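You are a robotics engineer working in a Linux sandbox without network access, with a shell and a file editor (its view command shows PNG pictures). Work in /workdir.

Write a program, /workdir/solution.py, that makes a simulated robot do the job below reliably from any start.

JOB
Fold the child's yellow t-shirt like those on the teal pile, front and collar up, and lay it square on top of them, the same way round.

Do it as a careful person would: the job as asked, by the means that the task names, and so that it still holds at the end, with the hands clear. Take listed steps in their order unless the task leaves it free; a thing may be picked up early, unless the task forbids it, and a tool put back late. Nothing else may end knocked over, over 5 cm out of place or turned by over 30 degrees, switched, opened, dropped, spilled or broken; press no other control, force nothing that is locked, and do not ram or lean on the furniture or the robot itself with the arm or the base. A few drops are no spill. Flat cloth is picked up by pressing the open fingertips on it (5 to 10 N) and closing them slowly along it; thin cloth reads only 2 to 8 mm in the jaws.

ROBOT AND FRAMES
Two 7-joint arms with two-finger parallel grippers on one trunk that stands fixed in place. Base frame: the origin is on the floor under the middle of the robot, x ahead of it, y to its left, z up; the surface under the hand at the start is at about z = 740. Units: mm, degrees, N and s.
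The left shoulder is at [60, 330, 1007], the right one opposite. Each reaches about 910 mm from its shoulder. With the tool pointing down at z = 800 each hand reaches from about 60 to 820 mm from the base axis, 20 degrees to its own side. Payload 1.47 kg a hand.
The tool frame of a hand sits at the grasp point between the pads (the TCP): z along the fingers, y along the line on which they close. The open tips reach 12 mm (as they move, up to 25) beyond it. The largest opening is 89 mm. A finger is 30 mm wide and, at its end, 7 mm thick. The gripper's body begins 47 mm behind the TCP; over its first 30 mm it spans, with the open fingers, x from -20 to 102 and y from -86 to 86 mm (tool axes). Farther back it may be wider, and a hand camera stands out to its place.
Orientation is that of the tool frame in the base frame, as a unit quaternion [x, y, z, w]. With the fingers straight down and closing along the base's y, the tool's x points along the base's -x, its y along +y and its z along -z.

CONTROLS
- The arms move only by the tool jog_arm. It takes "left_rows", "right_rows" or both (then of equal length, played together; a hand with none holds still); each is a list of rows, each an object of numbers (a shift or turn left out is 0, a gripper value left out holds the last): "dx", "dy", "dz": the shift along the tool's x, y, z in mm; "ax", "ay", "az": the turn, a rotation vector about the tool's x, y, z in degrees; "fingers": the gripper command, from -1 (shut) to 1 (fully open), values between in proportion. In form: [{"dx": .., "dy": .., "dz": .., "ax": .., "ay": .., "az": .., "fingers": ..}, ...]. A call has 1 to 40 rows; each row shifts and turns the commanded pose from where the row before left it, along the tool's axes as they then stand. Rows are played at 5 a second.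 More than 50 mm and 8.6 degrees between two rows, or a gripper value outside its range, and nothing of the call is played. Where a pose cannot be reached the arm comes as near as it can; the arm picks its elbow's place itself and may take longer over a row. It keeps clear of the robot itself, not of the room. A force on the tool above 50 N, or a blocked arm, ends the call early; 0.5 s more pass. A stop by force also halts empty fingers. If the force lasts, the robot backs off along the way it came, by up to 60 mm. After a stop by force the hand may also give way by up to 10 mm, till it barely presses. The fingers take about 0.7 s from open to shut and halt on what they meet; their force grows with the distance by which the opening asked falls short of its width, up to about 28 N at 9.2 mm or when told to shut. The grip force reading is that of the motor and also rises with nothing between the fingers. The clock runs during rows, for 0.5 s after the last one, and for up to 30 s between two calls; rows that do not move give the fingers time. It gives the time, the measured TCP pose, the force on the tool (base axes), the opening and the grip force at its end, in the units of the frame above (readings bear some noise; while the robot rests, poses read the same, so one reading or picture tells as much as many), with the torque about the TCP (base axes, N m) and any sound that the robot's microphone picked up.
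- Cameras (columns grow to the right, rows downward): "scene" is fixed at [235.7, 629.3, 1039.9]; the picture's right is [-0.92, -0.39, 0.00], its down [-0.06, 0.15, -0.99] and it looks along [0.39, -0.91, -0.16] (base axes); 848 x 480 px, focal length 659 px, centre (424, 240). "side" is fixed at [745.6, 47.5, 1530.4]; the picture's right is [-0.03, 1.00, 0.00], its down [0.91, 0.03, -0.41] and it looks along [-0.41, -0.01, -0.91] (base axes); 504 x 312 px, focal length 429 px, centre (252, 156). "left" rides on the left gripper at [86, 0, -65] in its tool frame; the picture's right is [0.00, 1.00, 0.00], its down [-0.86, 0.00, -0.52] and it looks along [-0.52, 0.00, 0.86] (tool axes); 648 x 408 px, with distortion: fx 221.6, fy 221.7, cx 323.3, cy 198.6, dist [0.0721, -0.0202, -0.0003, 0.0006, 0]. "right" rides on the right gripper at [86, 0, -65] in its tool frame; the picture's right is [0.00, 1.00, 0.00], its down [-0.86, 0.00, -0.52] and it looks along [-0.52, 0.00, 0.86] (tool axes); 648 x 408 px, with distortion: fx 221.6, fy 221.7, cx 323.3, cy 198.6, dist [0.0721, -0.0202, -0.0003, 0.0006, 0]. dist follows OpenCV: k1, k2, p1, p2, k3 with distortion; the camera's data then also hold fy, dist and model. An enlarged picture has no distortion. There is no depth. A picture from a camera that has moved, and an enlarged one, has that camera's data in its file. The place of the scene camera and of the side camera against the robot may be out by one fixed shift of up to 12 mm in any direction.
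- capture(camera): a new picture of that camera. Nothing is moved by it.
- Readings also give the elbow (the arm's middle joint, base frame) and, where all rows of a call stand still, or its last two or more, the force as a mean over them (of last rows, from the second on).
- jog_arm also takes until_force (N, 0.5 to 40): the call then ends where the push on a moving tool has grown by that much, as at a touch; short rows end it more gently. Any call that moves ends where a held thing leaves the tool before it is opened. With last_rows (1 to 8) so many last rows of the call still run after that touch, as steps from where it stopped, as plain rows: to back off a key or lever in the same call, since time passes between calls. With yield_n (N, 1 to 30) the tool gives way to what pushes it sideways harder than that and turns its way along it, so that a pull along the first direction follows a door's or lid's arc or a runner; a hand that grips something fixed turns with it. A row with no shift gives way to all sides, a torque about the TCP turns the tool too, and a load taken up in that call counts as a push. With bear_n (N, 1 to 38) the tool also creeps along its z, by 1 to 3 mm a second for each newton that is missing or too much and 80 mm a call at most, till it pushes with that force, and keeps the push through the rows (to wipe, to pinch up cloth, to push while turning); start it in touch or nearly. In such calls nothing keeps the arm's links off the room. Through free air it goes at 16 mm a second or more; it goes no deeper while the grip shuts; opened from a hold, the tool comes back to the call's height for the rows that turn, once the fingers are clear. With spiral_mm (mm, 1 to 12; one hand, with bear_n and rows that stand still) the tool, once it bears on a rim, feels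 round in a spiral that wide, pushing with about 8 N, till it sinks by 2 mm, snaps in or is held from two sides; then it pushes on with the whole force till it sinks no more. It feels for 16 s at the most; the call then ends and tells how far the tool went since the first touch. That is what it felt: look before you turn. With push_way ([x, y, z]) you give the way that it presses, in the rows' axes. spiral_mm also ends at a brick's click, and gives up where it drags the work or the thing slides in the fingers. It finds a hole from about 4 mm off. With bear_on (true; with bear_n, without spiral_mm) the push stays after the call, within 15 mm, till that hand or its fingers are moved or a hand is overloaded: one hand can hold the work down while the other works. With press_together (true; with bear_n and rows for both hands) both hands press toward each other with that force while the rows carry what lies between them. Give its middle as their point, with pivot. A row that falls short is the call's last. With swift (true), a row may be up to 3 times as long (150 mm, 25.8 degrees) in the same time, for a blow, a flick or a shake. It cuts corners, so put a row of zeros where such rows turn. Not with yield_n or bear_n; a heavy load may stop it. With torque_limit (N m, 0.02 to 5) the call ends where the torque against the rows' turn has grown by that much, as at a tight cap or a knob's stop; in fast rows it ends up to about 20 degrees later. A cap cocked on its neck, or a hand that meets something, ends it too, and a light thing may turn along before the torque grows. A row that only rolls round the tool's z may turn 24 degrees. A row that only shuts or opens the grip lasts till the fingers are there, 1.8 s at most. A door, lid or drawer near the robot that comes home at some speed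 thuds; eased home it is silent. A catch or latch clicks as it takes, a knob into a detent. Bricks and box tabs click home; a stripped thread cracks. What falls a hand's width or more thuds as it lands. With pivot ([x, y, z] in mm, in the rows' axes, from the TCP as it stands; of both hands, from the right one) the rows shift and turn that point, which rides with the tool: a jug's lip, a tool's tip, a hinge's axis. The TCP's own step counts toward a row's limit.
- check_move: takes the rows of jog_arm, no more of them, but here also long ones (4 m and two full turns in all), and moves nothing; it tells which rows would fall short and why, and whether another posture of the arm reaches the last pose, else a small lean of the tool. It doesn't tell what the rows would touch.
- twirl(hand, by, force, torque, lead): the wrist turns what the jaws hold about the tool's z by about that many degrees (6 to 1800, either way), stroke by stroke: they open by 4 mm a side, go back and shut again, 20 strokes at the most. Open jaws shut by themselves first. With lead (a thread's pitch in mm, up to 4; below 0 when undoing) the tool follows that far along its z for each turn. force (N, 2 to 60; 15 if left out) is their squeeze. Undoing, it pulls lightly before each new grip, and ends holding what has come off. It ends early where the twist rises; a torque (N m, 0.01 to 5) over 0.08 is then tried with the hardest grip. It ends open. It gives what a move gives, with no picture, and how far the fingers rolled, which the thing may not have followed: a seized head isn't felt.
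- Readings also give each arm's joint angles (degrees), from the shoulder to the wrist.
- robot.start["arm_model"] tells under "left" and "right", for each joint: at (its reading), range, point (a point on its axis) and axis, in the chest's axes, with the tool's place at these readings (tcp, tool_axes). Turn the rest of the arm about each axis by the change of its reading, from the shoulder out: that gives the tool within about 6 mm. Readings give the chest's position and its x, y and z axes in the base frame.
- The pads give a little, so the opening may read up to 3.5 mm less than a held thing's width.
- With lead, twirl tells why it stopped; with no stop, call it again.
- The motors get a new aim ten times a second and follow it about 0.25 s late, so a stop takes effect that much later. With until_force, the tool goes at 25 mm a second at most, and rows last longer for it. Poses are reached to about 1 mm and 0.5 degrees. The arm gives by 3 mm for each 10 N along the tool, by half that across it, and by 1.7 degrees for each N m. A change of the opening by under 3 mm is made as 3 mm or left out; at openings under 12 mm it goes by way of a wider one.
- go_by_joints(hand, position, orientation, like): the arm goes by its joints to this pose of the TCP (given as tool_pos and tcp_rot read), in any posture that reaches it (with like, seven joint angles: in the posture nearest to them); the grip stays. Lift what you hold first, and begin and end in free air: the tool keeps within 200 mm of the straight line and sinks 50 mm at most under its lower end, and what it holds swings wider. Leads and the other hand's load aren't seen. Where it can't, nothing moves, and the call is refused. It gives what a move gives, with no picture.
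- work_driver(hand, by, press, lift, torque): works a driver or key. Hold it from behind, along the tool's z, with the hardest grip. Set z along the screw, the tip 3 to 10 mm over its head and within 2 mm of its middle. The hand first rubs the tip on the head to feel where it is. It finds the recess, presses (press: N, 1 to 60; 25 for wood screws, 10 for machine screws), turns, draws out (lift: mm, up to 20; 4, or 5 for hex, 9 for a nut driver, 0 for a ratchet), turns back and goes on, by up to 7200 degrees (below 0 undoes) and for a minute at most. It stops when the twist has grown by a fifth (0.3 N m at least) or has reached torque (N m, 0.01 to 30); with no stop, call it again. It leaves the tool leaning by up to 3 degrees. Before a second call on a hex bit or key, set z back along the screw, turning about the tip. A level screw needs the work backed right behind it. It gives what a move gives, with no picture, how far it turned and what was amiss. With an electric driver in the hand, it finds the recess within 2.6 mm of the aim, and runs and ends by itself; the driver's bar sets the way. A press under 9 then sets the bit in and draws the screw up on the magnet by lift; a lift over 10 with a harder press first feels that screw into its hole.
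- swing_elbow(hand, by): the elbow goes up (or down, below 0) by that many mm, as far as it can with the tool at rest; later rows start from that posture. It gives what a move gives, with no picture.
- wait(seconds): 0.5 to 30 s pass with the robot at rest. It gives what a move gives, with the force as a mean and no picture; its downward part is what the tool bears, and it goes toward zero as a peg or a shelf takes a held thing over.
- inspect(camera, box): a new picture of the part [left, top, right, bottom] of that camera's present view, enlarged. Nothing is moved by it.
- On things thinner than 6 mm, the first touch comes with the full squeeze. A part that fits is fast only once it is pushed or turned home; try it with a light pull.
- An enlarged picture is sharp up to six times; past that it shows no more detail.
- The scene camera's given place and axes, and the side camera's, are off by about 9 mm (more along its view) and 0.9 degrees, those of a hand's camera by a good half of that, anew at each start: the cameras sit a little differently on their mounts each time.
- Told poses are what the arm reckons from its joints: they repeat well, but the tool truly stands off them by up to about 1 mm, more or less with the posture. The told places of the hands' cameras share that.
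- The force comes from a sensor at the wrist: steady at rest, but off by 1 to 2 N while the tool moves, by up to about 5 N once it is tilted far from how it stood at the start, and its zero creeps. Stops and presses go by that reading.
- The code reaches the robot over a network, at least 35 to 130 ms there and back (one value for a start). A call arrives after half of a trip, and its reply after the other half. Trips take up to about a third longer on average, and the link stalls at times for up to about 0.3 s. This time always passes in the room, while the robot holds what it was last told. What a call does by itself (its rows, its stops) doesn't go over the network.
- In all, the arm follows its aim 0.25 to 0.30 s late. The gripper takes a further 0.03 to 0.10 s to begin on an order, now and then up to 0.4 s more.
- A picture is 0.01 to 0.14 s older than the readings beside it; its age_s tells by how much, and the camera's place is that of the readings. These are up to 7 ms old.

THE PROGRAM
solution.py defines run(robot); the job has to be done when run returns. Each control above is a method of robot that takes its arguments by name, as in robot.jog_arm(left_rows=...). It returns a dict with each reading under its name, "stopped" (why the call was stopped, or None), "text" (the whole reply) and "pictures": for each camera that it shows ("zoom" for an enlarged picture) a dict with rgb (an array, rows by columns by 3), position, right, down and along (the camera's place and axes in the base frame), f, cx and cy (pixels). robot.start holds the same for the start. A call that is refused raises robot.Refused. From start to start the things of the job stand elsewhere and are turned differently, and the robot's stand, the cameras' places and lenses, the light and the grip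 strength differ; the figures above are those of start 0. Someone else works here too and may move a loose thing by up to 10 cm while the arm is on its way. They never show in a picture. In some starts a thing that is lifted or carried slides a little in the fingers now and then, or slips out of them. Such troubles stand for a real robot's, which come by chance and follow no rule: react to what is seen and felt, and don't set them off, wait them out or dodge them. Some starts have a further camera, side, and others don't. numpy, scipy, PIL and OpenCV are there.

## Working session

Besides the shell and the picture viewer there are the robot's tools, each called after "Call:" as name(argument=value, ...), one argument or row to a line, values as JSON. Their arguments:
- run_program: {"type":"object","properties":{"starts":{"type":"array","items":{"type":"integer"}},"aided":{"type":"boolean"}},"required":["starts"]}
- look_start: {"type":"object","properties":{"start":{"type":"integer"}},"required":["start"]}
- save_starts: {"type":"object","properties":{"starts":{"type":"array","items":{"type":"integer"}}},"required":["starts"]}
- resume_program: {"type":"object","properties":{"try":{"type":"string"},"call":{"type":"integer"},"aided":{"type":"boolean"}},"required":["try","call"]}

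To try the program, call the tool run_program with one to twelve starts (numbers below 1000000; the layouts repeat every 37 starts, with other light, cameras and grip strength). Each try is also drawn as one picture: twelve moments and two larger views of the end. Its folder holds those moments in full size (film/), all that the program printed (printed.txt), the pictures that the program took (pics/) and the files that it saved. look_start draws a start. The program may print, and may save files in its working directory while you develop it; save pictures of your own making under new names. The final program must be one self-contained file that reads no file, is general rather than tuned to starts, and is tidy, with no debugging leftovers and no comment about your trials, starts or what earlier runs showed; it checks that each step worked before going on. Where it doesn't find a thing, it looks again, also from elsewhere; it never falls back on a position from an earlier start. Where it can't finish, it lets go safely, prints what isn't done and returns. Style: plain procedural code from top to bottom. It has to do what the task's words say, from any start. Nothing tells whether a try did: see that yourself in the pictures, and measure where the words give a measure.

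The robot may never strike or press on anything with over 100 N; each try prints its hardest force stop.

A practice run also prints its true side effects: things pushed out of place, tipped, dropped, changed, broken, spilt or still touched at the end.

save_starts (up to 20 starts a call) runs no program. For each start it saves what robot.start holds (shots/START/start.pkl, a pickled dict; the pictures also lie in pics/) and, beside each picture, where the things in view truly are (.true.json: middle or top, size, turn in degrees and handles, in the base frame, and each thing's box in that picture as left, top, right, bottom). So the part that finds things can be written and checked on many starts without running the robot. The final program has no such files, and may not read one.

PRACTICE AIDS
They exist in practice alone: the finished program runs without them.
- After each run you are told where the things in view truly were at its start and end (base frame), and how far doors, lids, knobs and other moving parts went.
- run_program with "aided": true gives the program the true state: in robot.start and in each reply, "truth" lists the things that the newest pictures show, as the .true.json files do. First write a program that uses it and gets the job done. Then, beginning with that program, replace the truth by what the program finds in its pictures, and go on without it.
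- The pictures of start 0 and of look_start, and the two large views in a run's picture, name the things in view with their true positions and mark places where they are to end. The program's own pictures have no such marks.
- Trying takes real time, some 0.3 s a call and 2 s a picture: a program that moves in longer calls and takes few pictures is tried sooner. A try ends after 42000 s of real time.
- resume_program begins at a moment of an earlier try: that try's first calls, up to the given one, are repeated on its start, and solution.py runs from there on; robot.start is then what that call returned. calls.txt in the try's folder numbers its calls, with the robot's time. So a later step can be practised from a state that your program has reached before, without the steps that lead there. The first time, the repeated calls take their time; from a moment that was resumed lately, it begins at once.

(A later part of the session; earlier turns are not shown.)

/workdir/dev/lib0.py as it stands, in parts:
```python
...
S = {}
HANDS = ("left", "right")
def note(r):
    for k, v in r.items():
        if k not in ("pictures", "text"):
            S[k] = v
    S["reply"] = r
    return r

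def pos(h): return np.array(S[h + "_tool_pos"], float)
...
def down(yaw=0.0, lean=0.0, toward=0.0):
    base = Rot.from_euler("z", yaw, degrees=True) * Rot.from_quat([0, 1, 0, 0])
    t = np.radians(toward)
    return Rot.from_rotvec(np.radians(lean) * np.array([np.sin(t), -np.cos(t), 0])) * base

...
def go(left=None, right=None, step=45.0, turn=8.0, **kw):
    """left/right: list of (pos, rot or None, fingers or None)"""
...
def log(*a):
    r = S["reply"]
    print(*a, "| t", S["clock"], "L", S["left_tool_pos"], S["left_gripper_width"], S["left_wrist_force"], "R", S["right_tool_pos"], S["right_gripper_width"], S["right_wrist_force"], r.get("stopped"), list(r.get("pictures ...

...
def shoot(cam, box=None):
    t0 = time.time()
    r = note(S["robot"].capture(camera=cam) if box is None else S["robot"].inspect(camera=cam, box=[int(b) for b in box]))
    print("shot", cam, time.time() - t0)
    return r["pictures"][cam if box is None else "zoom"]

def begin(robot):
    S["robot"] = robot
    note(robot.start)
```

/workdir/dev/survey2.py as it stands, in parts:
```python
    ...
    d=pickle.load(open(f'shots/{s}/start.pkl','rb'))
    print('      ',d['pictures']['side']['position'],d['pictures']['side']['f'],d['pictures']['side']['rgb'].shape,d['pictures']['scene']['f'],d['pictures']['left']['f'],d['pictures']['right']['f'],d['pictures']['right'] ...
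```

View /workdir/view/a.png

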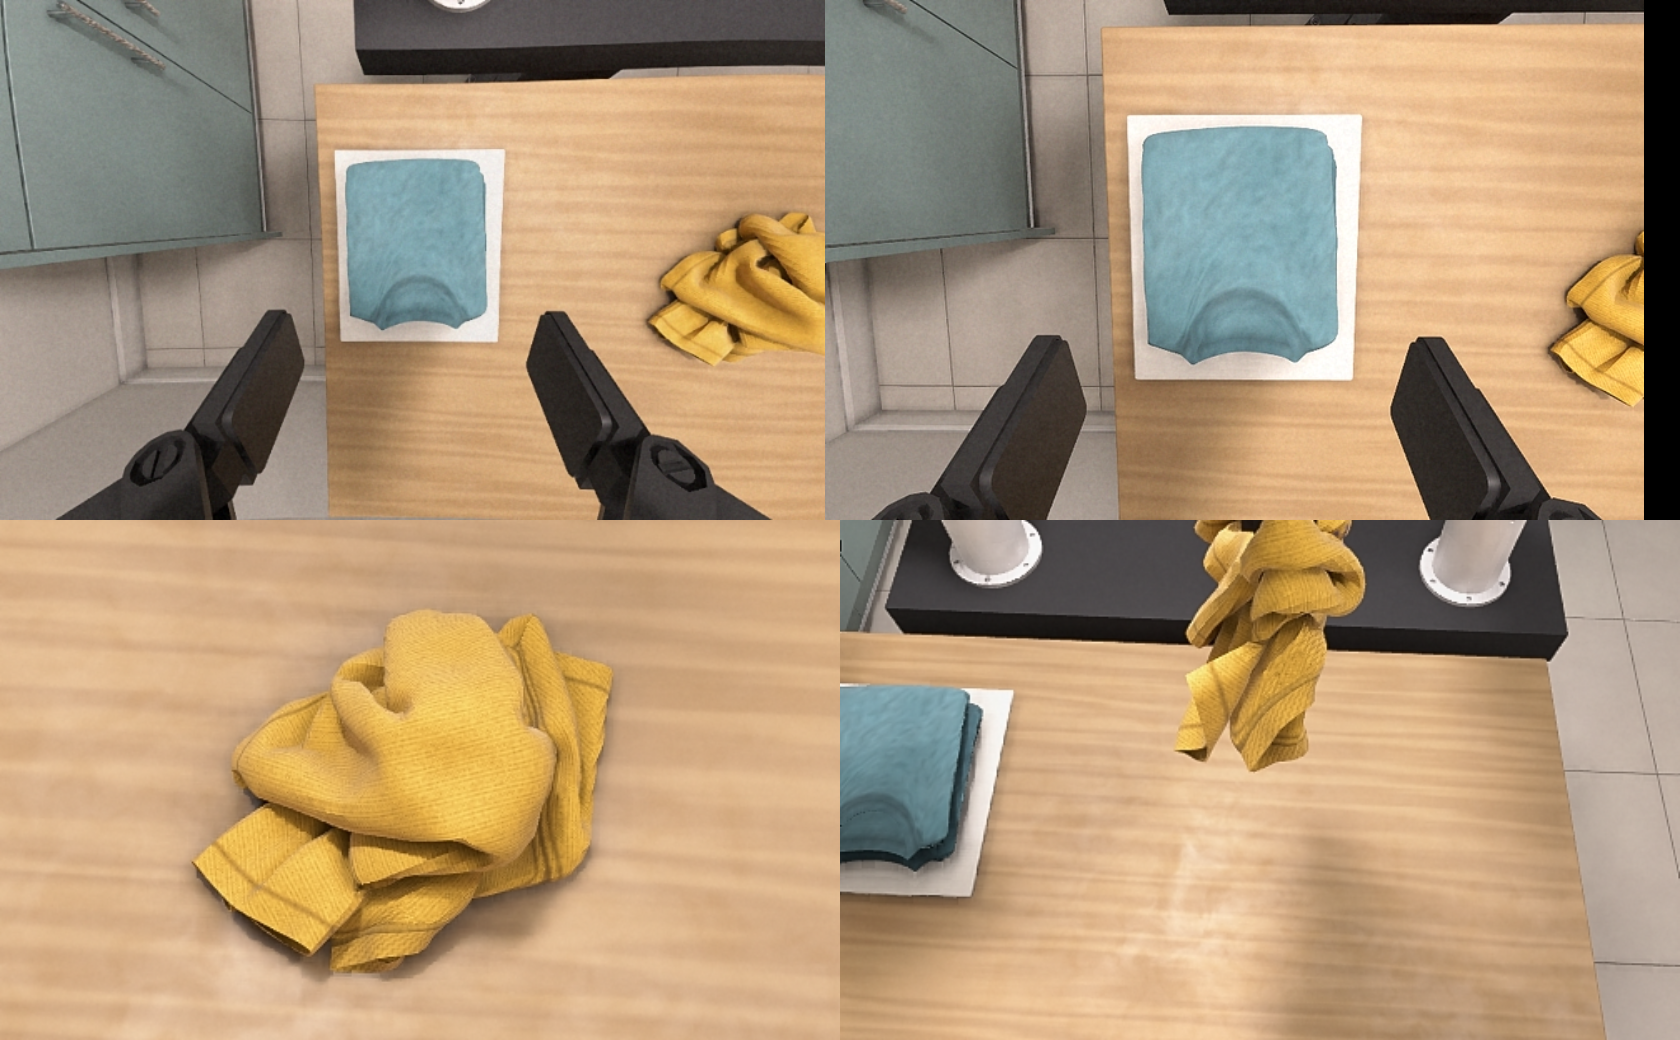

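```bash
cd /workdir; cat > dev/util.py <<'E'
import json,glob,os,numpy as np,cv2
def load(path):
    path=path[:-4] if path.endswith('.png') else path
    c=json.load(open(path+'.json'))
    c={k:(np.array(v,float) if isinstance(v,list) else v) for k,v in c.items()}
    c['rgb']=cv2.imread(path+'.png')[:,:,::-1].copy()
    return c
def project(c,P):
    d=np.asarray(P,float)-c['position']
    z=d@c['along']; x=d@c['right']/z; y=d@c['down']/z
    if c.get('dist') is not None:
        k1,k2,p1,p2,k3=c['dist']; r2=x*x+y*y; s=1+k1*r2+k2*r2*r2+k3*r2**3
        x,y=x*s+2*p1*x*y+p2*(r2+2*x*x), y*s+p1*(r2+2*y*y)+2*p2*x*y
    return np.stack([c['cx']+c['f']*x,c['cy']+c.get('fy',c['f'])*y],-1)
def ortho(c,x0,x1,y0,y1,z=745,res=1.0):
    # picture rows = -x (far at top), cols = -y
    xs=np.arange(x1,x0,-res); ys=np.arange(y1,y0,-res)
    X,Y=np.meshgrid(xs,ys,indexing='ij')
    uv=project(c,np.stack([X,Y,np.full_like(X,z)],-1)).astype(np.float32)
    return cv2.remap(c['rgb'],uv[...,0],uv[...,1],cv2.INTER_LINEAR)
def grid(im,x1,y1,res=1.0,step=50):
    im=im.copy()
    for x in range(-1000,1200,step):
        r=int((x1-x)/res)
        if 0<=r<im.shape[0]:
            cv2.line(im,(0,r),(8,r),(255,0,0),1); cv2.putText(im,str(x),(9,r+4),0,0.35,(255,0,0),1)
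            for y in range(-1000,1200,step):
                cv2.circle(im,(int((y1-y)/res),r),1,(0,0,255),-1)
    for y in range(-1000,1200,step):
        r=int((y1-y)/res)
        if 0<=r<im.shape[1]:
            cv2.line(im,(r,0),(r,8),(255,0,0),1); cv2.putText(im,str(y),(r-10,18),0,0.35,(255,0,0),1)
    return im
def sheet(ims,path,cols=3,h=400,labels=None):
    ims=[cv2.resize(np.ascontiguousarray(i),(int(i.shape[1]*h/i.shape[0]),h),interpolation=cv2.INTER_AREA) for i in ims]
    if labels:
        for i,l in zip(ims,labels): cv2.putText(i,str(l),(5,h-8),0,0.55,(255,0,255),2)
    rows=[np.hstack(ims[i:i+cols]) for i in range(0,len(ims),cols)]
    w=max(r.shape[1] for r in rows)
    cv2.imwrite(path,np.vstack([np.pad(r,((0,0),(0,w-r.shape[1]),(0,0))) for r in rows])[:,:,::-1])
E
cat > dev/kin.py <<'E'
import pickle,numpy as np
from scipy.spatial.transform import Rotation as Rot
M=pickle.load(open('/workdir/shots/0/start.pkl','rb'))['arm_model']
CH=np.array([0,0,1007.])
def fk(h,q,full=False):
    m=M[h]; R=np.eye(3); t=np.zeros(3); pts=[];axs=[]
    for a,p,d in zip(np.array(m['axis']),np.array(m['point']),np.radians(np.array(q)-m['at'])):
        a=a/np.linalg.norm(a)
        pts.append(R@p+t+CH); axs.append(R@a)
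        Q=Rot.from_rotvec(a*d).as_matrix()
        t=t+R@(p-Q@p); R=R@Q
    p=R@np.array(m['tcp'])+t+CH; T=R@np.array(m['tool_axes']).T
    return (p,T,np.array(pts),np.array(axs)) if full else (p,T)
def ik(h,p,R,q0,it=60):
    q=np.array(q0,float); rg=np.array(M[h]['range'])
    for i in range(it):
        x,T,pts,axs=fk(h,q,True)
        e=np.r_[(p-x)/300,Rot.from_matrix(R.as_matrix()@T.T).as_rotvec()]
        if np.linalg.norm(e)<1e-3: break
        J=np.vstack([np.cross(axs,x-pts).T/300,axs.T])
        dq=J.T@np.linalg.solve(J@J.T+0.003*np.eye(6),e)
        dq*=min(1,0.3/np.abs(dq).max())
        q=np.clip(q+np.degrees(dq),rg[:,0],rg[:,1])
    return q,np.linalg.norm(e[:3])*300,np.degrees(np.linalg.norm(e[3:]))
if __name__=='__main__':
    np.set_printoptions(precision=1,suppress=True)
    print(fk('left',[36.7, 30.1, -10.3, 23.0, 6.5, 127.0, -148.3]))
    for h in ('left','right'):
        p,T,pts,axs=fk(h,np.zeros(7),True); print(p,T,pts,axs,sep='\n')
E
python3 dev/kin.py; python3 -c "
import sys;sys.path.insert(0,'dev')
from util import *
ims=[]
for f in ('runs/003_start0/pics/005_zoom','shots/0/pics/000_right','shots/0/pics/000_left','shots/0/pics/000_scene'):
    c=load(f); im=c['rgb'].copy()
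    k=1
    for i,P in enumerate([[395.0, 50.0, 741.0], [467.0, 59.0, 741.0], [523.0, -44.0, 741.0], [419.0, 131.0, 741.0],[558,32,745]]):
        u=project(c,P).astype(int); cv2.circle(im,tuple(u),3,(255,0,0),1); cv2.putText(im,'HHSSN'[i],tuple(u+3),0,0.4,(0,0,255))
    u=project(c,[474,54,770]).astype(int); r=int(170*c['f']/np.linalg.norm(c['position']-[474,54,770]))
    ims.append(im[max(0,u[1]-r):u[1]+r,max(0,u[0]-r):u[0]+r])
sheet(ims,'view/a.png',2,500)
"
```

```text
(array([ 472.5,   56.2, 1256.2]), array([[-1.,  0.,  0.],
       [ 0.,  1., -0.],
       [-0., -0., -1.]]))
[ -41.1  329.9 1889.3]
[[-1.  0. -0.]
 [-0. -1. -0.]
 [-0. -0.  1.]]
[[  60.   330.  1007. ]
 [  60.   330.  1007. ]
 [  60.   330.  1300. ]
 [ 112.5  329.9 1300. ]
 [  34.9  330.  1642.5]
 [  34.9  330.  1642.5]
 [ -41.1  329.9 1739.5]]
[[ 0.  0. -1.]
 [-0.  1.  0.]
 [ 0.  0. -1.]
 [-0.  1.  0.]
 [ 0.  0. -1.]
 [ 0.  1.  0.]
 [ 0.  0. -1.]]
[ -41.  -329.9 1889.3]
[[-1.  0.  0.]
 [-0. -1.  0.]
 [ 0.  0.  1.]]
[[  60.  -330.  1007. ]
 [  60.  -330.  1007. ]
 [  60.  -330.  1300. ]
 [ 112.5 -330.  1300. ]
 [  35.  -329.9 1642.5]
 [  35.  -329.9 1642.5]
 [ -41.  -329.9 1739.5]]
[[ 0.  0.  1.]
 [-0.  1.  0.]
 [-0.  0.  1.]
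 [ 0.  1. -0.]
 [-0.  0.  1.]
 [ 0.  1. -0.]
 [ 0.  0.  1.]]
```

View /workdir/view/a.png

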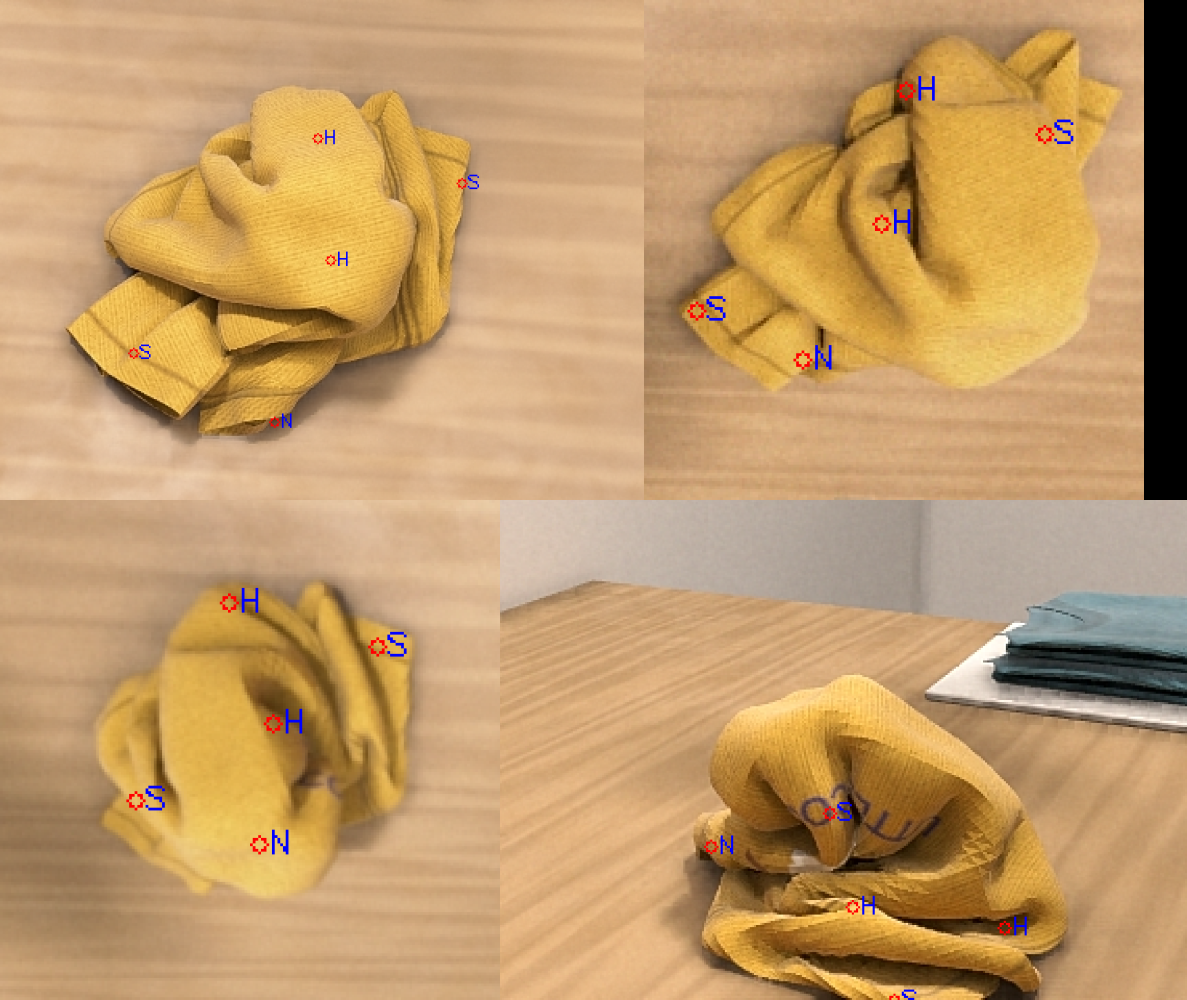

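```bash
cd /workdir; cat >> dev/lib0.py <<'E'

def grip(w): return float(np.clip(w / 44.5 - 1, -1, 1))
def tip(w): return 12 + 55 * (np.sqrt(1 - ((w - 18) / 110) ** 2) - 0.7644)
def shirt():
    t = S["reply"].get("truth")
    t = t["things"] if isinstance(t, dict) else t
    for x in t or []:
        if "yellow" in x["name"]: S["shirt"] = x
    return S.get("shirt")
def tr(tag=""):
    x = shirt(); print("TRUE", tag, x["centre"], x["own_corners"], x["neck"], x["lies_open"], x["top_z"], flush=True)
def jog(**kw):
    t0 = time.time()
    r = note(S["robot"].jog_arm(**kw)); log("jog", round(time.time() - t0, 1)); return r
def pinch(hands, w=45, force=7, n=4, wait=3):
    rows = [{"fingers": grip(w)}] * wait + [{"fingers": grip(w * (1 - (i + 1) / n))} for i in range(n)]
    return jog(**{h + "_rows": rows for h in hands}, bear_n=force)
E
cat > dev/e2.py <<'E'

def run(robot):
    T0 = time.time(); print("wall", T0)
    begin(robot)
    t = shirt(); tr()
    c = np.array(t["centre"])
    a, b = sorted([np.array(p) for p in t["own_corners"][2:]], key=lambda p: -p[1])
    y0 = c[1]
    d = a - b; yaw = np.degrees(np.arctan2(d[1], d[0])) - 90
    w = 45
    RL, RR = down(yaw + 90), down(yaw - 90)
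    RL, RR = down(yaw), down(yaw)
    a[2] = b[2] = 740 + tip(w) + 10
    up = np.array([0, 0, 120])
    go(left=(a + up, RL, grip(w)), right=(b + up, RR, grip(w)))
    shoot("left"); shoot("right")
    go(left=(a, RL), right=(b, RR), step=30)
    print(pinch(HANDS, w)["text"])
    shoot("side"); tr("pinched")
    H = 1230
    R = down(0, 20, 0)
    go(left=([400, y0 + 170, H], R), right=([400, y0 - 170, H], R))
    shoot("side"); shoot("scene"); tr("lifted")
    r = go(left=([400, y0 + 290, H], R), right=([400, y0 - 290, H], R), until_force=3, step=10)
    print(r["text"])
    shoot("side"); shoot("scene"); tr("stretched")
    yl, yr = pos("left")[1] - 5, pos("right")[1] + 5
    path = [(290, 1200, 0), (310, 1130, 0), (500, 950, 10), (690, 790, 10), (720, 772, 0)]
    go(left=[([x, yl, z], down(0, l, 0)) for x, z, l in path], right=[([x, yr, z], down(0, l, 0)) for x, z, l in path], step=40)
    shoot("side"); tr("laid")
    go(left=[(None, None, grip(45)), (pos("left") + [0, 0, 50],), ([450, y0 + 330, 1150], down(0, 25, 180), 1)], right=[(None, None, grip(45)), (pos("right") + [0, 0, 50],), ([560, y0, 1100], down(0, 25, 180), 1)])
    shoot("side"); shoot("right"); shoot("left"); tr("free")
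    print("wall", time.time(), time.time() - T0)
E
cat dev/lib0.py dev/e2.py > solution.py
```

```text
(no output)
```

Call:
run_program(
  starts=[0,8,1,10],
  aided=true,
)

```text
start 0: the program ran to its end; ended at 26 s after 18 calls; force stops 0; side effects: none; picture: runs/004_start0/film.png
truly, at the start (base frame, mm): yellow t-shirt middle [474.0, 54.0, 772.0], its own corners (two of the hem, then the upper outer ends) [[395.0, 50.0, 741.0], [467.0, 59.0, 741.0], [523.0, -44.0, 741.0], [419.0, 131.0, 741.0]], the middle of its top edge [558.0, 32.0, 745.0], 20% lying open; folded teal t-shirt middle [416.0, -385.0, 779.0], turned -89.0 degrees; folded teal t-shirt middle [426.0, -380.0, 758.0], turned -91.0 degrees; linen board middle [421.0, -380.0, 744.0], turned -90.0 degrees
truly, at the end (base frame, mm): yellow t-shirt middle [646.0, 77.0, 747.0], its own corners (two of the hem, then the upper outer ends) [[445.0, 218.0, 742.0], [458.0, -85.0, 745.0], [724.0, -150.0, 741.0], [715.0, 258.0, 761.0]], the middle of its top edge [644.0, 79.0, 742.0], 69% lying open; folded teal t-shirt middle [416.0, -385.0, 779.0], turned -89.0 degrees; folded teal t-shirt middle [426.0, -380.0, 758.0], turned -91.0 degrees; linen board middle [421.0, -380.0, 744.0], turned -90.0 degrees
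e []
shot side 0.7332768440246582
shot scene 1.24290132522583
TRUE lifted [412.0, 83.0, 1099.0] [[391.0, 236.0, 935.0], [393.0, -57.0, 899.0], [413.0, -121.0, 1198.0], [410.0, 223.0, 1204.0]] [436.0, 89.0, 1070.0] 0.23 1224.0
go 13 31.4320867061615 | t 16.9 L [401.2, 259.9, 1228.1] 6.8 [0.2, -2.9, -0.4] R [400.1, -151.5, 1227.2] 2.9 [0.5, 2.9, -0.8] stopped in row 5 (right hand): the force on the tool changed by as much as was asked; the commanded pose now lies on the row's line, as far along as the tool got []
clock: 16.9
left_tool_pos: [401.2, 259.9, 1228.1]
left_tcp_rot: [-0.002, 0.985, 0.003, 0.172]
left_wrist_force: [0.2, -2.9, -0.4]
left_wrist_torque: [-0.03, 0.02, 0.0]
left_gripper_width: 6.8
left_grip_force: 12.7
left_joint angles: [36.7, -34.9, -11.9, 109.7, -15.6, 86.7, -155.5]
left_elbow: [-34.0, 414.2, 1277.0]
right_tool_pos: [400.1, -151.5, 1227.2]
right_tcp_rot: [0.0, 0.985, -0.001, 0.171]
right_wrist_force: [0.5, 2.9, -0.8]
right_wrist_torque: [0.01, 0.05, 0.06]
right_gripper_width: 2.9
right_grip_force: 9.1
right_joint angles: [16.4, -26.6, 11.9, 104.4, -3.9, 84.2, -152.3]
right_elbow: [-25.0, -344.0, 1292.0]
left joints allow a turn about the tool's z of: [60.0, -360.0]
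right joints allow a turn about the tool's z of: [360.0, -30.0]
chest position: [-0.2, 0.1, 1007.2]
chest axes: [[1.0, 0.0, 0.0], [0.0, 1.0, 0.0], [0.0, 0.0, 1.0]]
stopped in row 5 (right hand): the force on the tool changed by as much as was asked; the commanded pose now lies on the row's line, as far along as the tool got
shot side 0.9666075706481934
shot scene 1.2066981792449951
TRUE stretched [409.0, 88.0, 1124.0] [[384.0, 231.0, 937.0], [408.0, -63.0, 933.0], [415.0, -153.0, 1198.0], [410.0, 261.0, 1204.0]] [414.0, 85.0, 1112.0] 0.17 1225.0
go 21 66.1548330783844 | t 22.0 L [719.8, 253.2, 773.9] 6.8 [-0.7, -1.7, 3.5] R [721.0, -146.9, 772.8] 2.9 [0.1, 1.1, 0.4] None []
shot side 1.0528833866119385
TRUE laid [645.0, 82.0, 747.0] [[439.0, 217.0, 742.0], [459.0, -84.0, 745.0], [722.0, -152.0, 741.0], [720.0, 254.0, 749.0]] [646.0, 86.0, 742.0] 0.69 775.0
go 13 25.54482340812683 | t 25.9 L [584.2, 317.9, 985.1] 88.4 [-0.1, -0.3, 0.3] R [645.4, -54.0, 951.6] 88.9 [-0.5, -0.5, 0.6] None []
shot side 0.5101644992828369
shot right 0.41425204277038574
shot left 0.37554502487182617
TRUE free [646.0, 77.0, 747.0] [[445.0, 218.0, 742.0], [458.0, -85.0, 745.0], [724.0, -150.0, 741.0], [715.0, 258.0, 761.0]] [644.0, 79.0, 742.0] 0.69 774.0
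wall 1798770579.4106498 350.08751916885376

start 8: the program ran to its end; ended at 26 s after 18 calls; force stops 0; side effects: none; picture: runs/004_start8/film.png
truly, at the start (base frame, mm): yellow t-shirt middle [518.0, -14.0, 772.0], its own corners (two of the hem, then the upper outer ends) [[597.0, -9.0, 741.0], [525.0, -18.0, 741.0], [469.0, 84.0, 741.0], [573.0, -91.0, 741.0]], the middle of its top edge [434.0, 8.0, 745.0], 20% lying open; folded teal t-shirt middle [466.0, -435.0, 779.0], turned -89.0 degrees; folded teal t-shirt middle [476.0, -430.0, 758.0], turned -91.0 degrees; linen board middle [471.0, -430.0, 744.0], turned -90.0 degrees
truly, at the end (base frame, mm): yellow t-shirt middle [651.0, -50.0, 748.0], its own corners (two of the hem, then the upper outer ends) [[494.0, -220.0, 742.0], [464.0, 93.0, 742.0], [713.0, 183.0, 741.0], [722.0, -223.0, 755.0]], the middle of its top edge [622.0, -31.0, 746.0], 61% lying open; folded teal t-shirt middle [466.0, -435.0, 779.0], turned -89.0 degrees; folded teal t-shirt middle [476.0, -430.0, 758.0], turned -91.0 degrees
ot side 1.2687079906463623
shot scene 1.7004945278167725
TRUE lifted [413.0, -43.0, 1107.0] [[429.0, -213.0, 956.0], [393.0, 82.0, 916.0], [408.0, 158.0, 1196.0], [410.0, -183.0, 1203.0]] [404.0, -31.0, 1073.0] 0.19 1226.0
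go 13 36.25066590309143 | t 17.7 L [399.3, 187.9, 1228.4] 3.6 [0.2, -3.3, -0.2] R [401.0, -216.4, 1228.5] 6.5 [0.0, 3.0, -0.3] stopped in row 5 (left hand): the force on the tool changed by as much as was asked; the commanded pose now lies on the row's line, as far along as the tool got []
clock: 17.7
left_tool_pos: [399.3, 187.9, 1228.4]
left_tcp_rot: [-0.001, 0.984, 0.0, 0.175]
left_wrist_force: [0.2, -3.3, -0.2]
left_wrist_torque: [-0.07, 0.02, 0.02]
left_gripper_width: 3.6
left_grip_force: 5.4
left_joint angles: [91.5, -40.7, -32.0, 104.4, -39.0, 98.9, -126.0]
left_elbow: [91.8, 486.0, 1258.0]
right_tool_pos: [401.0, -216.4, 1228.5]
right_tcp_rot: [-0.002, 0.985, 0.0, 0.171]
right_wrist_force: [0.0, 3.0, -0.3]
right_wrist_torque: [0.1, 0.02, 0.04]
right_gripper_width: 6.5
right_grip_force: 15.5
right_joint angles: [-3.6, -33.2, 15.8, 108.3, 4.9, 84.5, -168.6]
right_elbow: [-57.0, -307.9, 1280.1]
left joints allow a turn about the tool's z of: [70.0, -360.0]
right joints allow a turn about the tool's z of: [360.0, -10.0]
chest position: [0.1, -0.3, 1007.0]
chest axes: [[1.0, 0.0, 0.0], [0.0, 1.0, 0.0001], [0.0, -0.0001, 1.0]]
stopped in row 5 (left hand): the force on the tool changed by as much as was asked; the commanded pose now lies on the row's line, as far along as the tool got
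shot side 1.198896884918213
shot scene 1.97637939453125
TRUE stretched [415.0, -46.0, 1129.0] [[438.0, -196.0, 956.0], [416.0, 97.0, 940.0], [409.0, 192.0, 1197.0], [410.0, -217.0, 1204.0]] [410.0, -34.0, 1109.0] 0.18 1227.0
go 21 69.10162210464478 | t 22.6 L [718.2, 183.9, 770.9] 3.6 [0.2, -2.2, 0.7] R [722.0, -213.6, 773.4] 6.5 [-0.2, 1.8, 2.9] None []
shot side 1.6220736503601074
TRUE laid [650.0, -49.0, 747.0] [[493.0, -219.0, 743.0], [462.0, 93.0, 742.0], [716.0, 188.0, 741.0], [722.0, -215.0, 747.0]] [624.0, -32.0, 746.0] 0.6 772.0
go 13 17.44148063659668 | t 25.8 L [530.4, 277.6, 1050.5] 88.7 [0.0, 0.1, 0.0] R [615.3, -83.6, 1001.1] 88.7 [-0.4, -0.3, -0.5] None []
shot side 0.496624231338501
shot right 0.44496941566467285
shot left 0.5093281269073486
TRUE free [651.0, -50.0, 748.0] [[494.0, -220.0, 742.0], [464.0, 93.0, 742.0], [713.0, 183.0, 741.0], [722.0, -223.0, 755.0]] [622.0, -31.0, 746.0] 0.61 774.0
wall 1798770584.0100474 354.5618760585785

start 1: the program ran to its end; ended at 27 s after 18 calls; force stops 0; side effects: none; picture: runs/004_start1/film.png
truly, at the start (base frame, mm): yellow t-shirt middle [474.0, 4.0, 772.0], its own corners (two of the hem, then the upper outer ends) [[395.0, 0.0, 741.0], [467.0, 9.0, 741.0], [523.0, -94.0, 741.0], [419.0, 81.0, 741.0]], the middle of its top edge [558.0, -18.0, 745.0], 20% lying open; folded teal t-shirt middle [410.0, -438.0, 779.0], turned -88.0 degrees; folded teal t-shirt middle [420.0, -434.0, 758.0], turned -91.0 degrees; linen board middle [415.0, -434.0, 744.0], turned -90.0 degrees
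truly, at the end (base frame, mm): yellow t-shirt middle [644.0, 29.0, 746.0], its own corners (two of the hem, then the upper outer ends) [[442.0, 172.0, 742.0], [458.0, -139.0, 747.0], [728.0, -186.0, 751.0], [722.0, 205.0, 761.0]], the middle of its top edge [640.0, 34.0, 742.0], 69% lying open; folded teal t-shirt middle [410.0, -438.0, 779.0], turned -88.0 degrees
ne []
shot side 2.2157979011535645
shot scene 3.0414185523986816
TRUE lifted [411.0, 28.0, 1104.0] [[396.0, 178.0, 934.0], [434.0, -114.0, 917.0], [417.0, -164.0, 1202.0], [412.0, 175.0, 1202.0]] [431.0, 31.0, 1078.0] 0.21 1232.0
go 13 30.365970373153687 | t 17.9 L [402.5, 202.2, 1227.6] 6.2 [0.2, -2.6, -0.2] R [400.9, -192.3, 1228.2] 3.9 [0.0, 2.7, -0.3] stopped in row 5 (left hand): the force on the tool changed by as much as was asked; the commanded pose now lies on the row's line, as far along as the tool got []
clock: 17.9
left_tool_pos: [402.5, 202.2, 1227.6]
left_tcp_rot: [0.0, 0.986, 0.001, 0.168]
left_wrist_force: [0.2, -2.6, -0.2]
left_wrist_torque: [-0.08, 0.04, 0.0]
left_gripper_width: 6.2
left_grip_force: 16.8
left_joint angles: [78.4, -37.3, -28.5, 105.2, -32.4, 94.8, -133.4]
left_elbow: [56.0, 473.2, 1268.0]
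right_tool_pos: [400.9, -192.3, 1228.2]
right_tcp_rot: [0.001, 0.985, -0.003, 0.171]
right_wrist_force: [0.0, 2.7, -0.3]
right_wrist_torque: [0.06, 0.0, 0.07]
right_gripper_width: 3.9
right_grip_force: 6.2
right_joint angles: [86.2, -38.6, -30.8, 104.4, -36.0, 97.2, -129.1]
right_elbow: [76.9, -478.8, 1263.8]
left joints allow a turn about the tool's z of: [60.0, -360.0]
right joints allow a turn about the tool's z of: [360.0, -70.0]
chest position: [0.1, -0.0, 1007.0]
chest axes: [[1.0, 0.0, 0.0], [0.0, 1.0, 0.0], [0.0, 0.0, 1.0]]
stopped in row 5 (left hand): the force on the tool changed by as much as was asked; the commanded pose now lies on the row's line, as far along as the tool got
shot side 2.5471272468566895
shot scene 3.0688984394073486
TRUE stretched [409.0, 31.0, 1124.0] [[385.0, 171.0, 936.0], [409.0, -123.0, 935.0], [417.0, -193.0, 1204.0], [412.0, 203.0, 1203.0]] [421.0, 29.0, 1109.0] 0.17 1234.0
go 21 73.6675910949707 | t 23.2 L [722.1, 197.1, 774.6] 6.2 [-0.7, -1.2, 2.9] R [721.3, -187.7, 772.2] 3.9 [0.2, 1.2, 0.6] None []
shot side 2.7523505687713623
TRUE laid [644.0, 29.0, 746.0] [[442.0, 172.0, 742.0], [457.0, -138.0, 747.0], [728.0, -188.0, 743.0], [724.0, 198.0, 749.0]] [642.0, 34.0, 742.0] 0.68 779.0
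go 13 18.937557458877563 | t 26.4 L [585.7, 266.0, 986.5] 88.9 [0.1, -0.2, 0.1] R [644.1, -96.9, 953.9] 88.9 [0.0, -0.4, 0.4] None []
shot side 0.43916988372802734
shot right 0.490673303604126
shot left 0.4781818389892578
TRUE free [644.0, 29.0, 746.0] [[442.0, 172.0, 742.0], [458.0, -139.0, 747.0], [728.0, -186.0, 751.0], [722.0, 205.0, 761.0]] [640.0, 34.0, 742.0] 0.69 768.0
wall 1798770616.418856 386.7107629776001

start 10: the program ran to its end; ended at 30 s after 18 calls; force stops 0; side effects: none; picture: runs/004_start10/film.png
truly, at the start (base frame, mm): yellow t-shirt middle [518.0, -64.0, 772.0], its own corners (two of the hem, then the upper outer ends) [[597.0, -59.0, 741.0], [525.0, -68.0, 741.0], [469.0, 34.0, 741.0], [573.0, -141.0, 741.0]], the middle of its top edge [434.0, -42.0, 745.0], 20% lying open; folded teal t-shirt middle [466.0, -485.0, 779.0], turned -89.0 degrees; folded teal t-shirt middle [476.0, -480.0, 758.0], turned -91.0 degrees; linen board middle [471.0, -480.0, 744.0], turned -90.0 degrees
truly, at the end (base frame, mm): yellow t-shirt middle [652.0, -94.0, 748.0], its own corners (two of the hem, then the upper outer ends) [[487.0, -252.0, 742.0], [476.0, 58.0, 751.0], [715.0, 132.0, 741.0], [721.0, -272.0, 758.0]], the middle of its top edge [615.0, -81.0, 746.0], 59% lying open
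 2.14638090133667
shot scene 2.7197763919830322
TRUE lifted [413.0, -89.0, 1111.0] [[436.0, -245.0, 950.0], [372.0, 29.0, 934.0], [406.0, 109.0, 1196.0], [408.0, -233.0, 1201.0]] [390.0, -84.0, 1077.0] 0.21 1227.0
go 13 28.309190273284912 | t 19.3 L [398.4, 132.1, 1226.7] 3.1 [0.2, -3.3, -0.3] R [399.4, -259.4, 1226.8] 6.7 [0.0, 3.2, -0.2] stopped in row 4 (right hand): the force on the tool changed by as much as was asked; the commanded pose now lies on the row's line, as far along as the tool got []
clock: 19.3
left_tool_pos: [398.4, 132.1, 1226.7]
left_tcp_rot: [-0.002, 0.985, -0.001, 0.173]
left_wrist_force: [0.2, -3.3, -0.3]
left_wrist_torque: [-0.07, 0.03, 0.08]
left_gripper_width: 3.1
left_grip_force: 27.6
left_joint angles: [73.6, -27.3, -23.2, 102.0, -25.8, 90.1, -131.3]
left_elbow: [53.9, 423.9, 1289.9]
right_tool_pos: [399.4, -259.4, 1226.8]
right_tcp_rot: [-0.002, 0.985, -0.001, 0.173]
right_wrist_force: [0.0, 3.2, -0.2]
right_wrist_torque: [0.09, 0.02, 0.03]
right_gripper_width: 6.7
right_grip_force: 13.6
right_joint angles: [99.1, -54.7, -31.8, 106.0, -48.9, 110.1, -125.4]
right_elbow: [121.0, -536.0, 1213.0]
left joints allow a turn about the tool's z of: [50.0, -330.0]
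right joints allow a turn about the tool's z of: [360.0, -60.0]
chest position: [-0.1, 0.1, 1007.2]
chest axes: [[1.0, 0.0, 0.0], [0.0, 1.0, 0.0], [0.0, 0.0, 1.0]]
stopped in row 4 (right hand): the force on the tool changed by as much as was asked; the commanded pose now lies on the row's line, as far along as the tool got
shot side 2.312602996826172
shot scene 2.62542724609375
TRUE stretched [412.0, -90.0, 1127.0] [[438.0, -234.0, 951.0], [394.0, 56.0, 953.0], [406.0, 136.0, 1196.0], [407.0, -259.0, 1202.0]] [394.0, -84.0, 1102.0] 0.19 1228.0
go 21 68.0529932975769 | t 24.6 L [720.8, 129.1, 774.1] 3.1 [-0.2, -2.6, -0.1] R [722.2, -256.6, 775.7] 6.7 [-1.1, 2.0, 3.7] None []
shot side 2.304314613342285
TRUE laid [650.0, -92.0, 748.0] [[487.0, -251.0, 742.0], [473.0, 58.0, 751.0], [718.0, 133.0, 744.0], [720.0, -256.0, 747.0]] [617.0, -80.0, 746.0] 0.57 780.0
go 13 32.6514949798584 | t 29.7 L [505.3, 237.8, 1083.8] 88.5 [0.1, -0.2, 0.0] R [605.3, -121.6, 1016.5] 88.8 [-0.1, 0.0, -0.1] None []
shot side 0.4906933307647705
shot right 0.5789570808410645
shot left 0.7789442539215088
TRUE free [652.0, -94.0, 748.0] [[487.0, -252.0, 742.0], [476.0, 58.0, 751.0], [715.0, 132.0, 741.0], [721.0, -272.0, 758.0]] [615.0, -81.0, 746.0] 0.59 776.0
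wall 1798770612.5801322 382.9624893665314
```

```bash
cd /workdir; ls runs/004_start0/pics | grep png | tr '\n' ' '; grep -h "^jog\|^go" runs/004_start0/printed.txt | cut -c1-200;  python3 -c "
import sys;sys.path.insert(0,'dev')
from util import *
ims=[]
for s in (0,8,1,10):
    fs=sorted(glob.glob(f'runs/004_start{s}/pics/*.png'))
    side=[f for f in fs if 'side' in f]; sc=[f for f in fs if 'scene' in f]
    ims+=[load(sc[-1])['rgb'],load(side[-1])['rgb'],load([f for f in fs if 'right' in f][-1])['rgb']]
sheet(ims,'view/a.png',3,360)
"
```

```text
000_left.png 000_right.png 000_scene.png 000_side.png 002_left.png 003_right.png 007_side.png 009_side.png 010_scene.png 012_side.png 013_scene.png 015_side.png 018_side.png 019_right.png 020_left.png go 5 1.228820562362671 | t 1.9 L [418.8, 130.9, 892.2] 44.7 [-0.3, -0.3, 0.2] R [522.9, -44.5, 892.8] 45.2 [0.4, 0.0, -0.2] None []
go 4 11.125406742095947 | t 3.6 L [419.6, 131.5, 774.0] 44.7 [-0.2, -0.2, 0.5] R [522.9, -43.4, 773.0] 45.2 [-0.6, -0.7, 0.0] None []
jog 165.5 | t 11.6 L [421.5, 129.4, 769.2] 7.3 [0.4, -1.2, 7.2] R [524.4, -42.6, 768.1] 2.9 [-0.7, 0.7, 6.5] None []
go 11 40.228625774383545 | t 14.4 L [403.3, 222.5, 1226.7] 6.8 [0.4, -0.4, -0.6] R [401.4, -115.0, 1225.4] 2.9 [0.9, 0.4, -1.0] None []
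go 13 31.4320867061615 | t 16.9 L [401.2, 259.9, 1228.1] 6.8 [0.2, -2.9, -0.4] R [400.1, -151.5, 1227.2] 2.9 [0.5, 2.9, -0.8] stopped in row 5 (right hand): the force on the tool changed by as much as
go 21 66.1548330783844 | t 22.0 L [719.8, 253.2, 773.9] 6.8 [-0.7, -1.7, 3.5] R [721.0, -146.9, 772.8] 2.9 [0.1, 1.1, 0.4] None []
go 13 25.54482340812683 | t 25.9 L [584.2, 317.9, 985.1] 88.4 [-0.1, -0.3, 0.3] R [645.4, -54.0, 951.6] 88.9 [-0.5, -0.5, 0.6] None []
```

View /workdir/view/a.png

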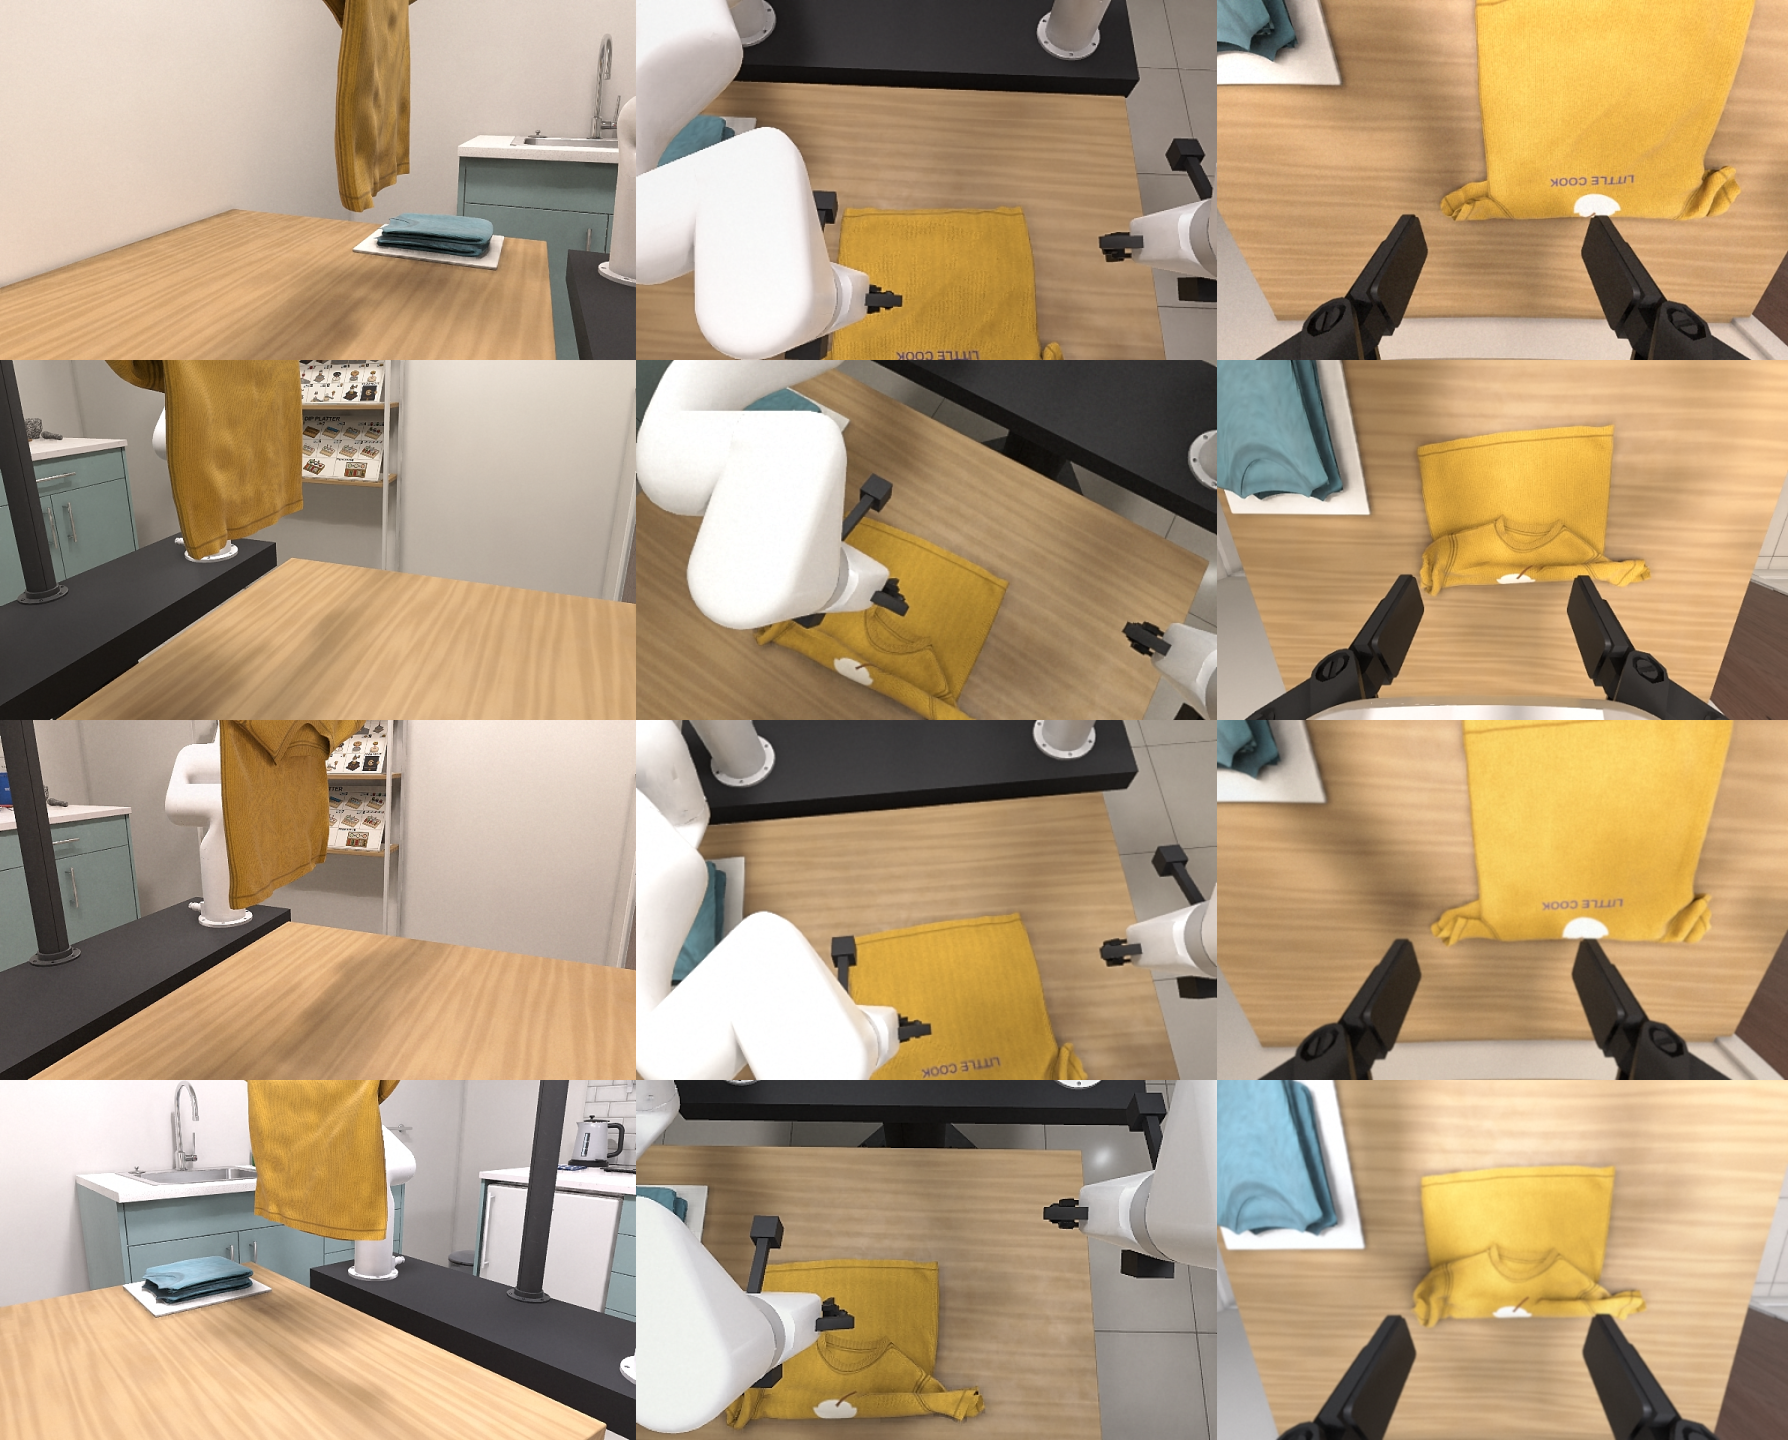

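```bash
cd /workdir; python3 - <<'E'
s=open('dev/lib0.py').read()
s=s.replace("S = {}\n","S = {}\n_print = print\ndef print(*a, **k):\n    with open('log.txt', 'a') as f: _print(*a, file=f)\n")
s=s.replace('''    print("shot", cam, time.time() - t0)\n''','')
s+='''
def project(c, P):
    d = np.asarray(P, float) - c["position"]
    z = d @ c["along"]; x = d @ c["right"] / z; y = d @ c["down"] / z
    if c.get("dist") is not None:
        k1, k2, p1, p2, k3 = c["dist"]; r2 = x * x + y * y; s = 1 + k1 * r2 + k2 * r2 * r2 + k3 * r2 ** 3
        x, y = x * s + 2 * p1 * x * y + p2 * (r2 + 2 * x * x), y * s + p1 * (r2 + 2 * y * y) + 2 * p2 * x * y
    return np.stack([c["cx"] + c["f"] * x, c["cy"] + c.get("fy", c["f"]) * y], -1)
def zoom(cam, P, r):
    c = shoot(cam)
    u = project(c, P); k = r * c["f"] / np.linalg.norm(np.array(P) - c["position"])
    H, W = c["rgb"].shape[:2]
    b = [max(0, u[0] - k * 1.5), max(0, u[1] - k), min(W, u[0] + k * 1.5), min(H, u[1] + k)]
    if b[2] - b[0] > 20 and b[3] - b[1] > 20: return shoot(cam, b)
def V(*a): return np.array(a, float)
'''
open('dev/lib0.py','w').write(s)
E
cat > dev/e3.py <<'E'

def run(robot):
    begin(robot)
    shoot("left"); t = shirt(); tr()
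    a, b = sorted([np.array(p) for p in t["own_corners"][:2]], key=lambda p: -p[1])
    w = 40
    go(left=([330, 300, 800], down(90), grip(w)), right=([330, -150, 800], down(-90), grip(w)))
    go(left=([330, 300, 750],), until_force=4)
    go(right=([330, -150, 750],), until_force=4)
    zl, zr = [pos(h)[2] + 0.3 * S[h + "_wrist_force"][2] for h in HANDS]
    print("touch", zl, zr)
    a = a + V(10, -20, 0); b = b + V(22, 20, 0)
    go(left=[(pos("left") + V(0, 0, 30),), (V(a[0], a[1], 800),), (V(a[0], a[1], zl + 0),)], right=[(pos("right") + V(0, 0, 30),), (V(b[0], b[1], 800),), (V(b[0], b[1], zr + 0),)])
    zoom("scene", a, 80); zoom("scene", b, 80)
    rows = [{"fingers": grip(w * (1 - (i + 1) / 3))} for i in range(3)]
    jog(left_rows=rows, right_rows=rows)
    zoom("scene", a, 80); zoom("scene", b, 80); shoot("left"); shoot("right"); tr("pinched")
    yl, yr = pos("left")[1], pos("right")[1]
    go(left=([470, yl, 860],), right=([470, yr, 860],))
    zoom("scene", pos("left"), 80); zoom("scene", pos("right"), 80); shoot("left"); shoot("right"); tr("up")
    go(left=([430, yl, 1240],), right=([430, yr, 1240],))
    shoot("scene"); shoot("left"); shoot("right"); tr("hang")
    path = [(240, 1230, 0), (260, 1160, 0), (480, 950, 5), (670, 790, 5), (700, 772, 0)]
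    go(left=[([x, yl, z], down(90, l, 0)) for x, z, l in path], right=[([x, yr, z], down(-90, l, 0)) for x, z, l in path], step=40)
    shoot("side"); tr("laid")
    go(left=[(None, None, grip(40)), (None, None, grip(40)),(pos("left") + [0, 0, 50],), ([400, 380, 1100], down(0), 1)], right=[(None, None, grip(40)), (None, None, grip(40)), (pos("right") + [0, 0, 50],), ([380, 20, 1130], down(0), 1)])
    shoot("side"); shoot("right"); shoot("left"); tr("free")
E
cat dev/lib0.py dev/e3.py > solution.py; tail -3 runs/004_start0/calls.txt
```

```text
16 26.0 s capture
17 26.0 s capture
18 26.1 s capture
```

Call:
resume_program(
  try="004_start0",
  call=18,
  aided=true,
)

```text
start 0: the program ran to its end; ended at 59 s after 33 calls; force stops 0; side effects: none; picture: runs/005_start0/film.png
truly, at the start (base frame, mm): yellow t-shirt middle [474.0, 54.0, 772.0], its own corners (two of the hem, then the upper outer ends) [[395.0, 50.0, 741.0], [467.0, 59.0, 741.0], [523.0, -44.0, 741.0], [419.0, 131.0, 741.0]], the middle of its top edge [558.0, 32.0, 745.0], 20% lying open; folded teal t-shirt middle [416.0, -385.0, 779.0], turned -89.0 degrees; folded teal t-shirt middle [426.0, -380.0, 758.0], turned -91.0 degrees; linen board middle [421.0, -380.0, 744.0], turned -90.0 degrees
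truly, at the end (base frame, mm): yellow t-shirt middle [509.0, 61.0, 746.0], its own corners (two of the hem, then the upper outer ends) [[692.0, 217.0, 760.0], [688.0, -78.0, 758.0], [462.0, -118.0, 741.0], [393.0, 261.0, 750.0]], the middle of its top edge [310.0, 47.0, 744.0], 85% lying open
```

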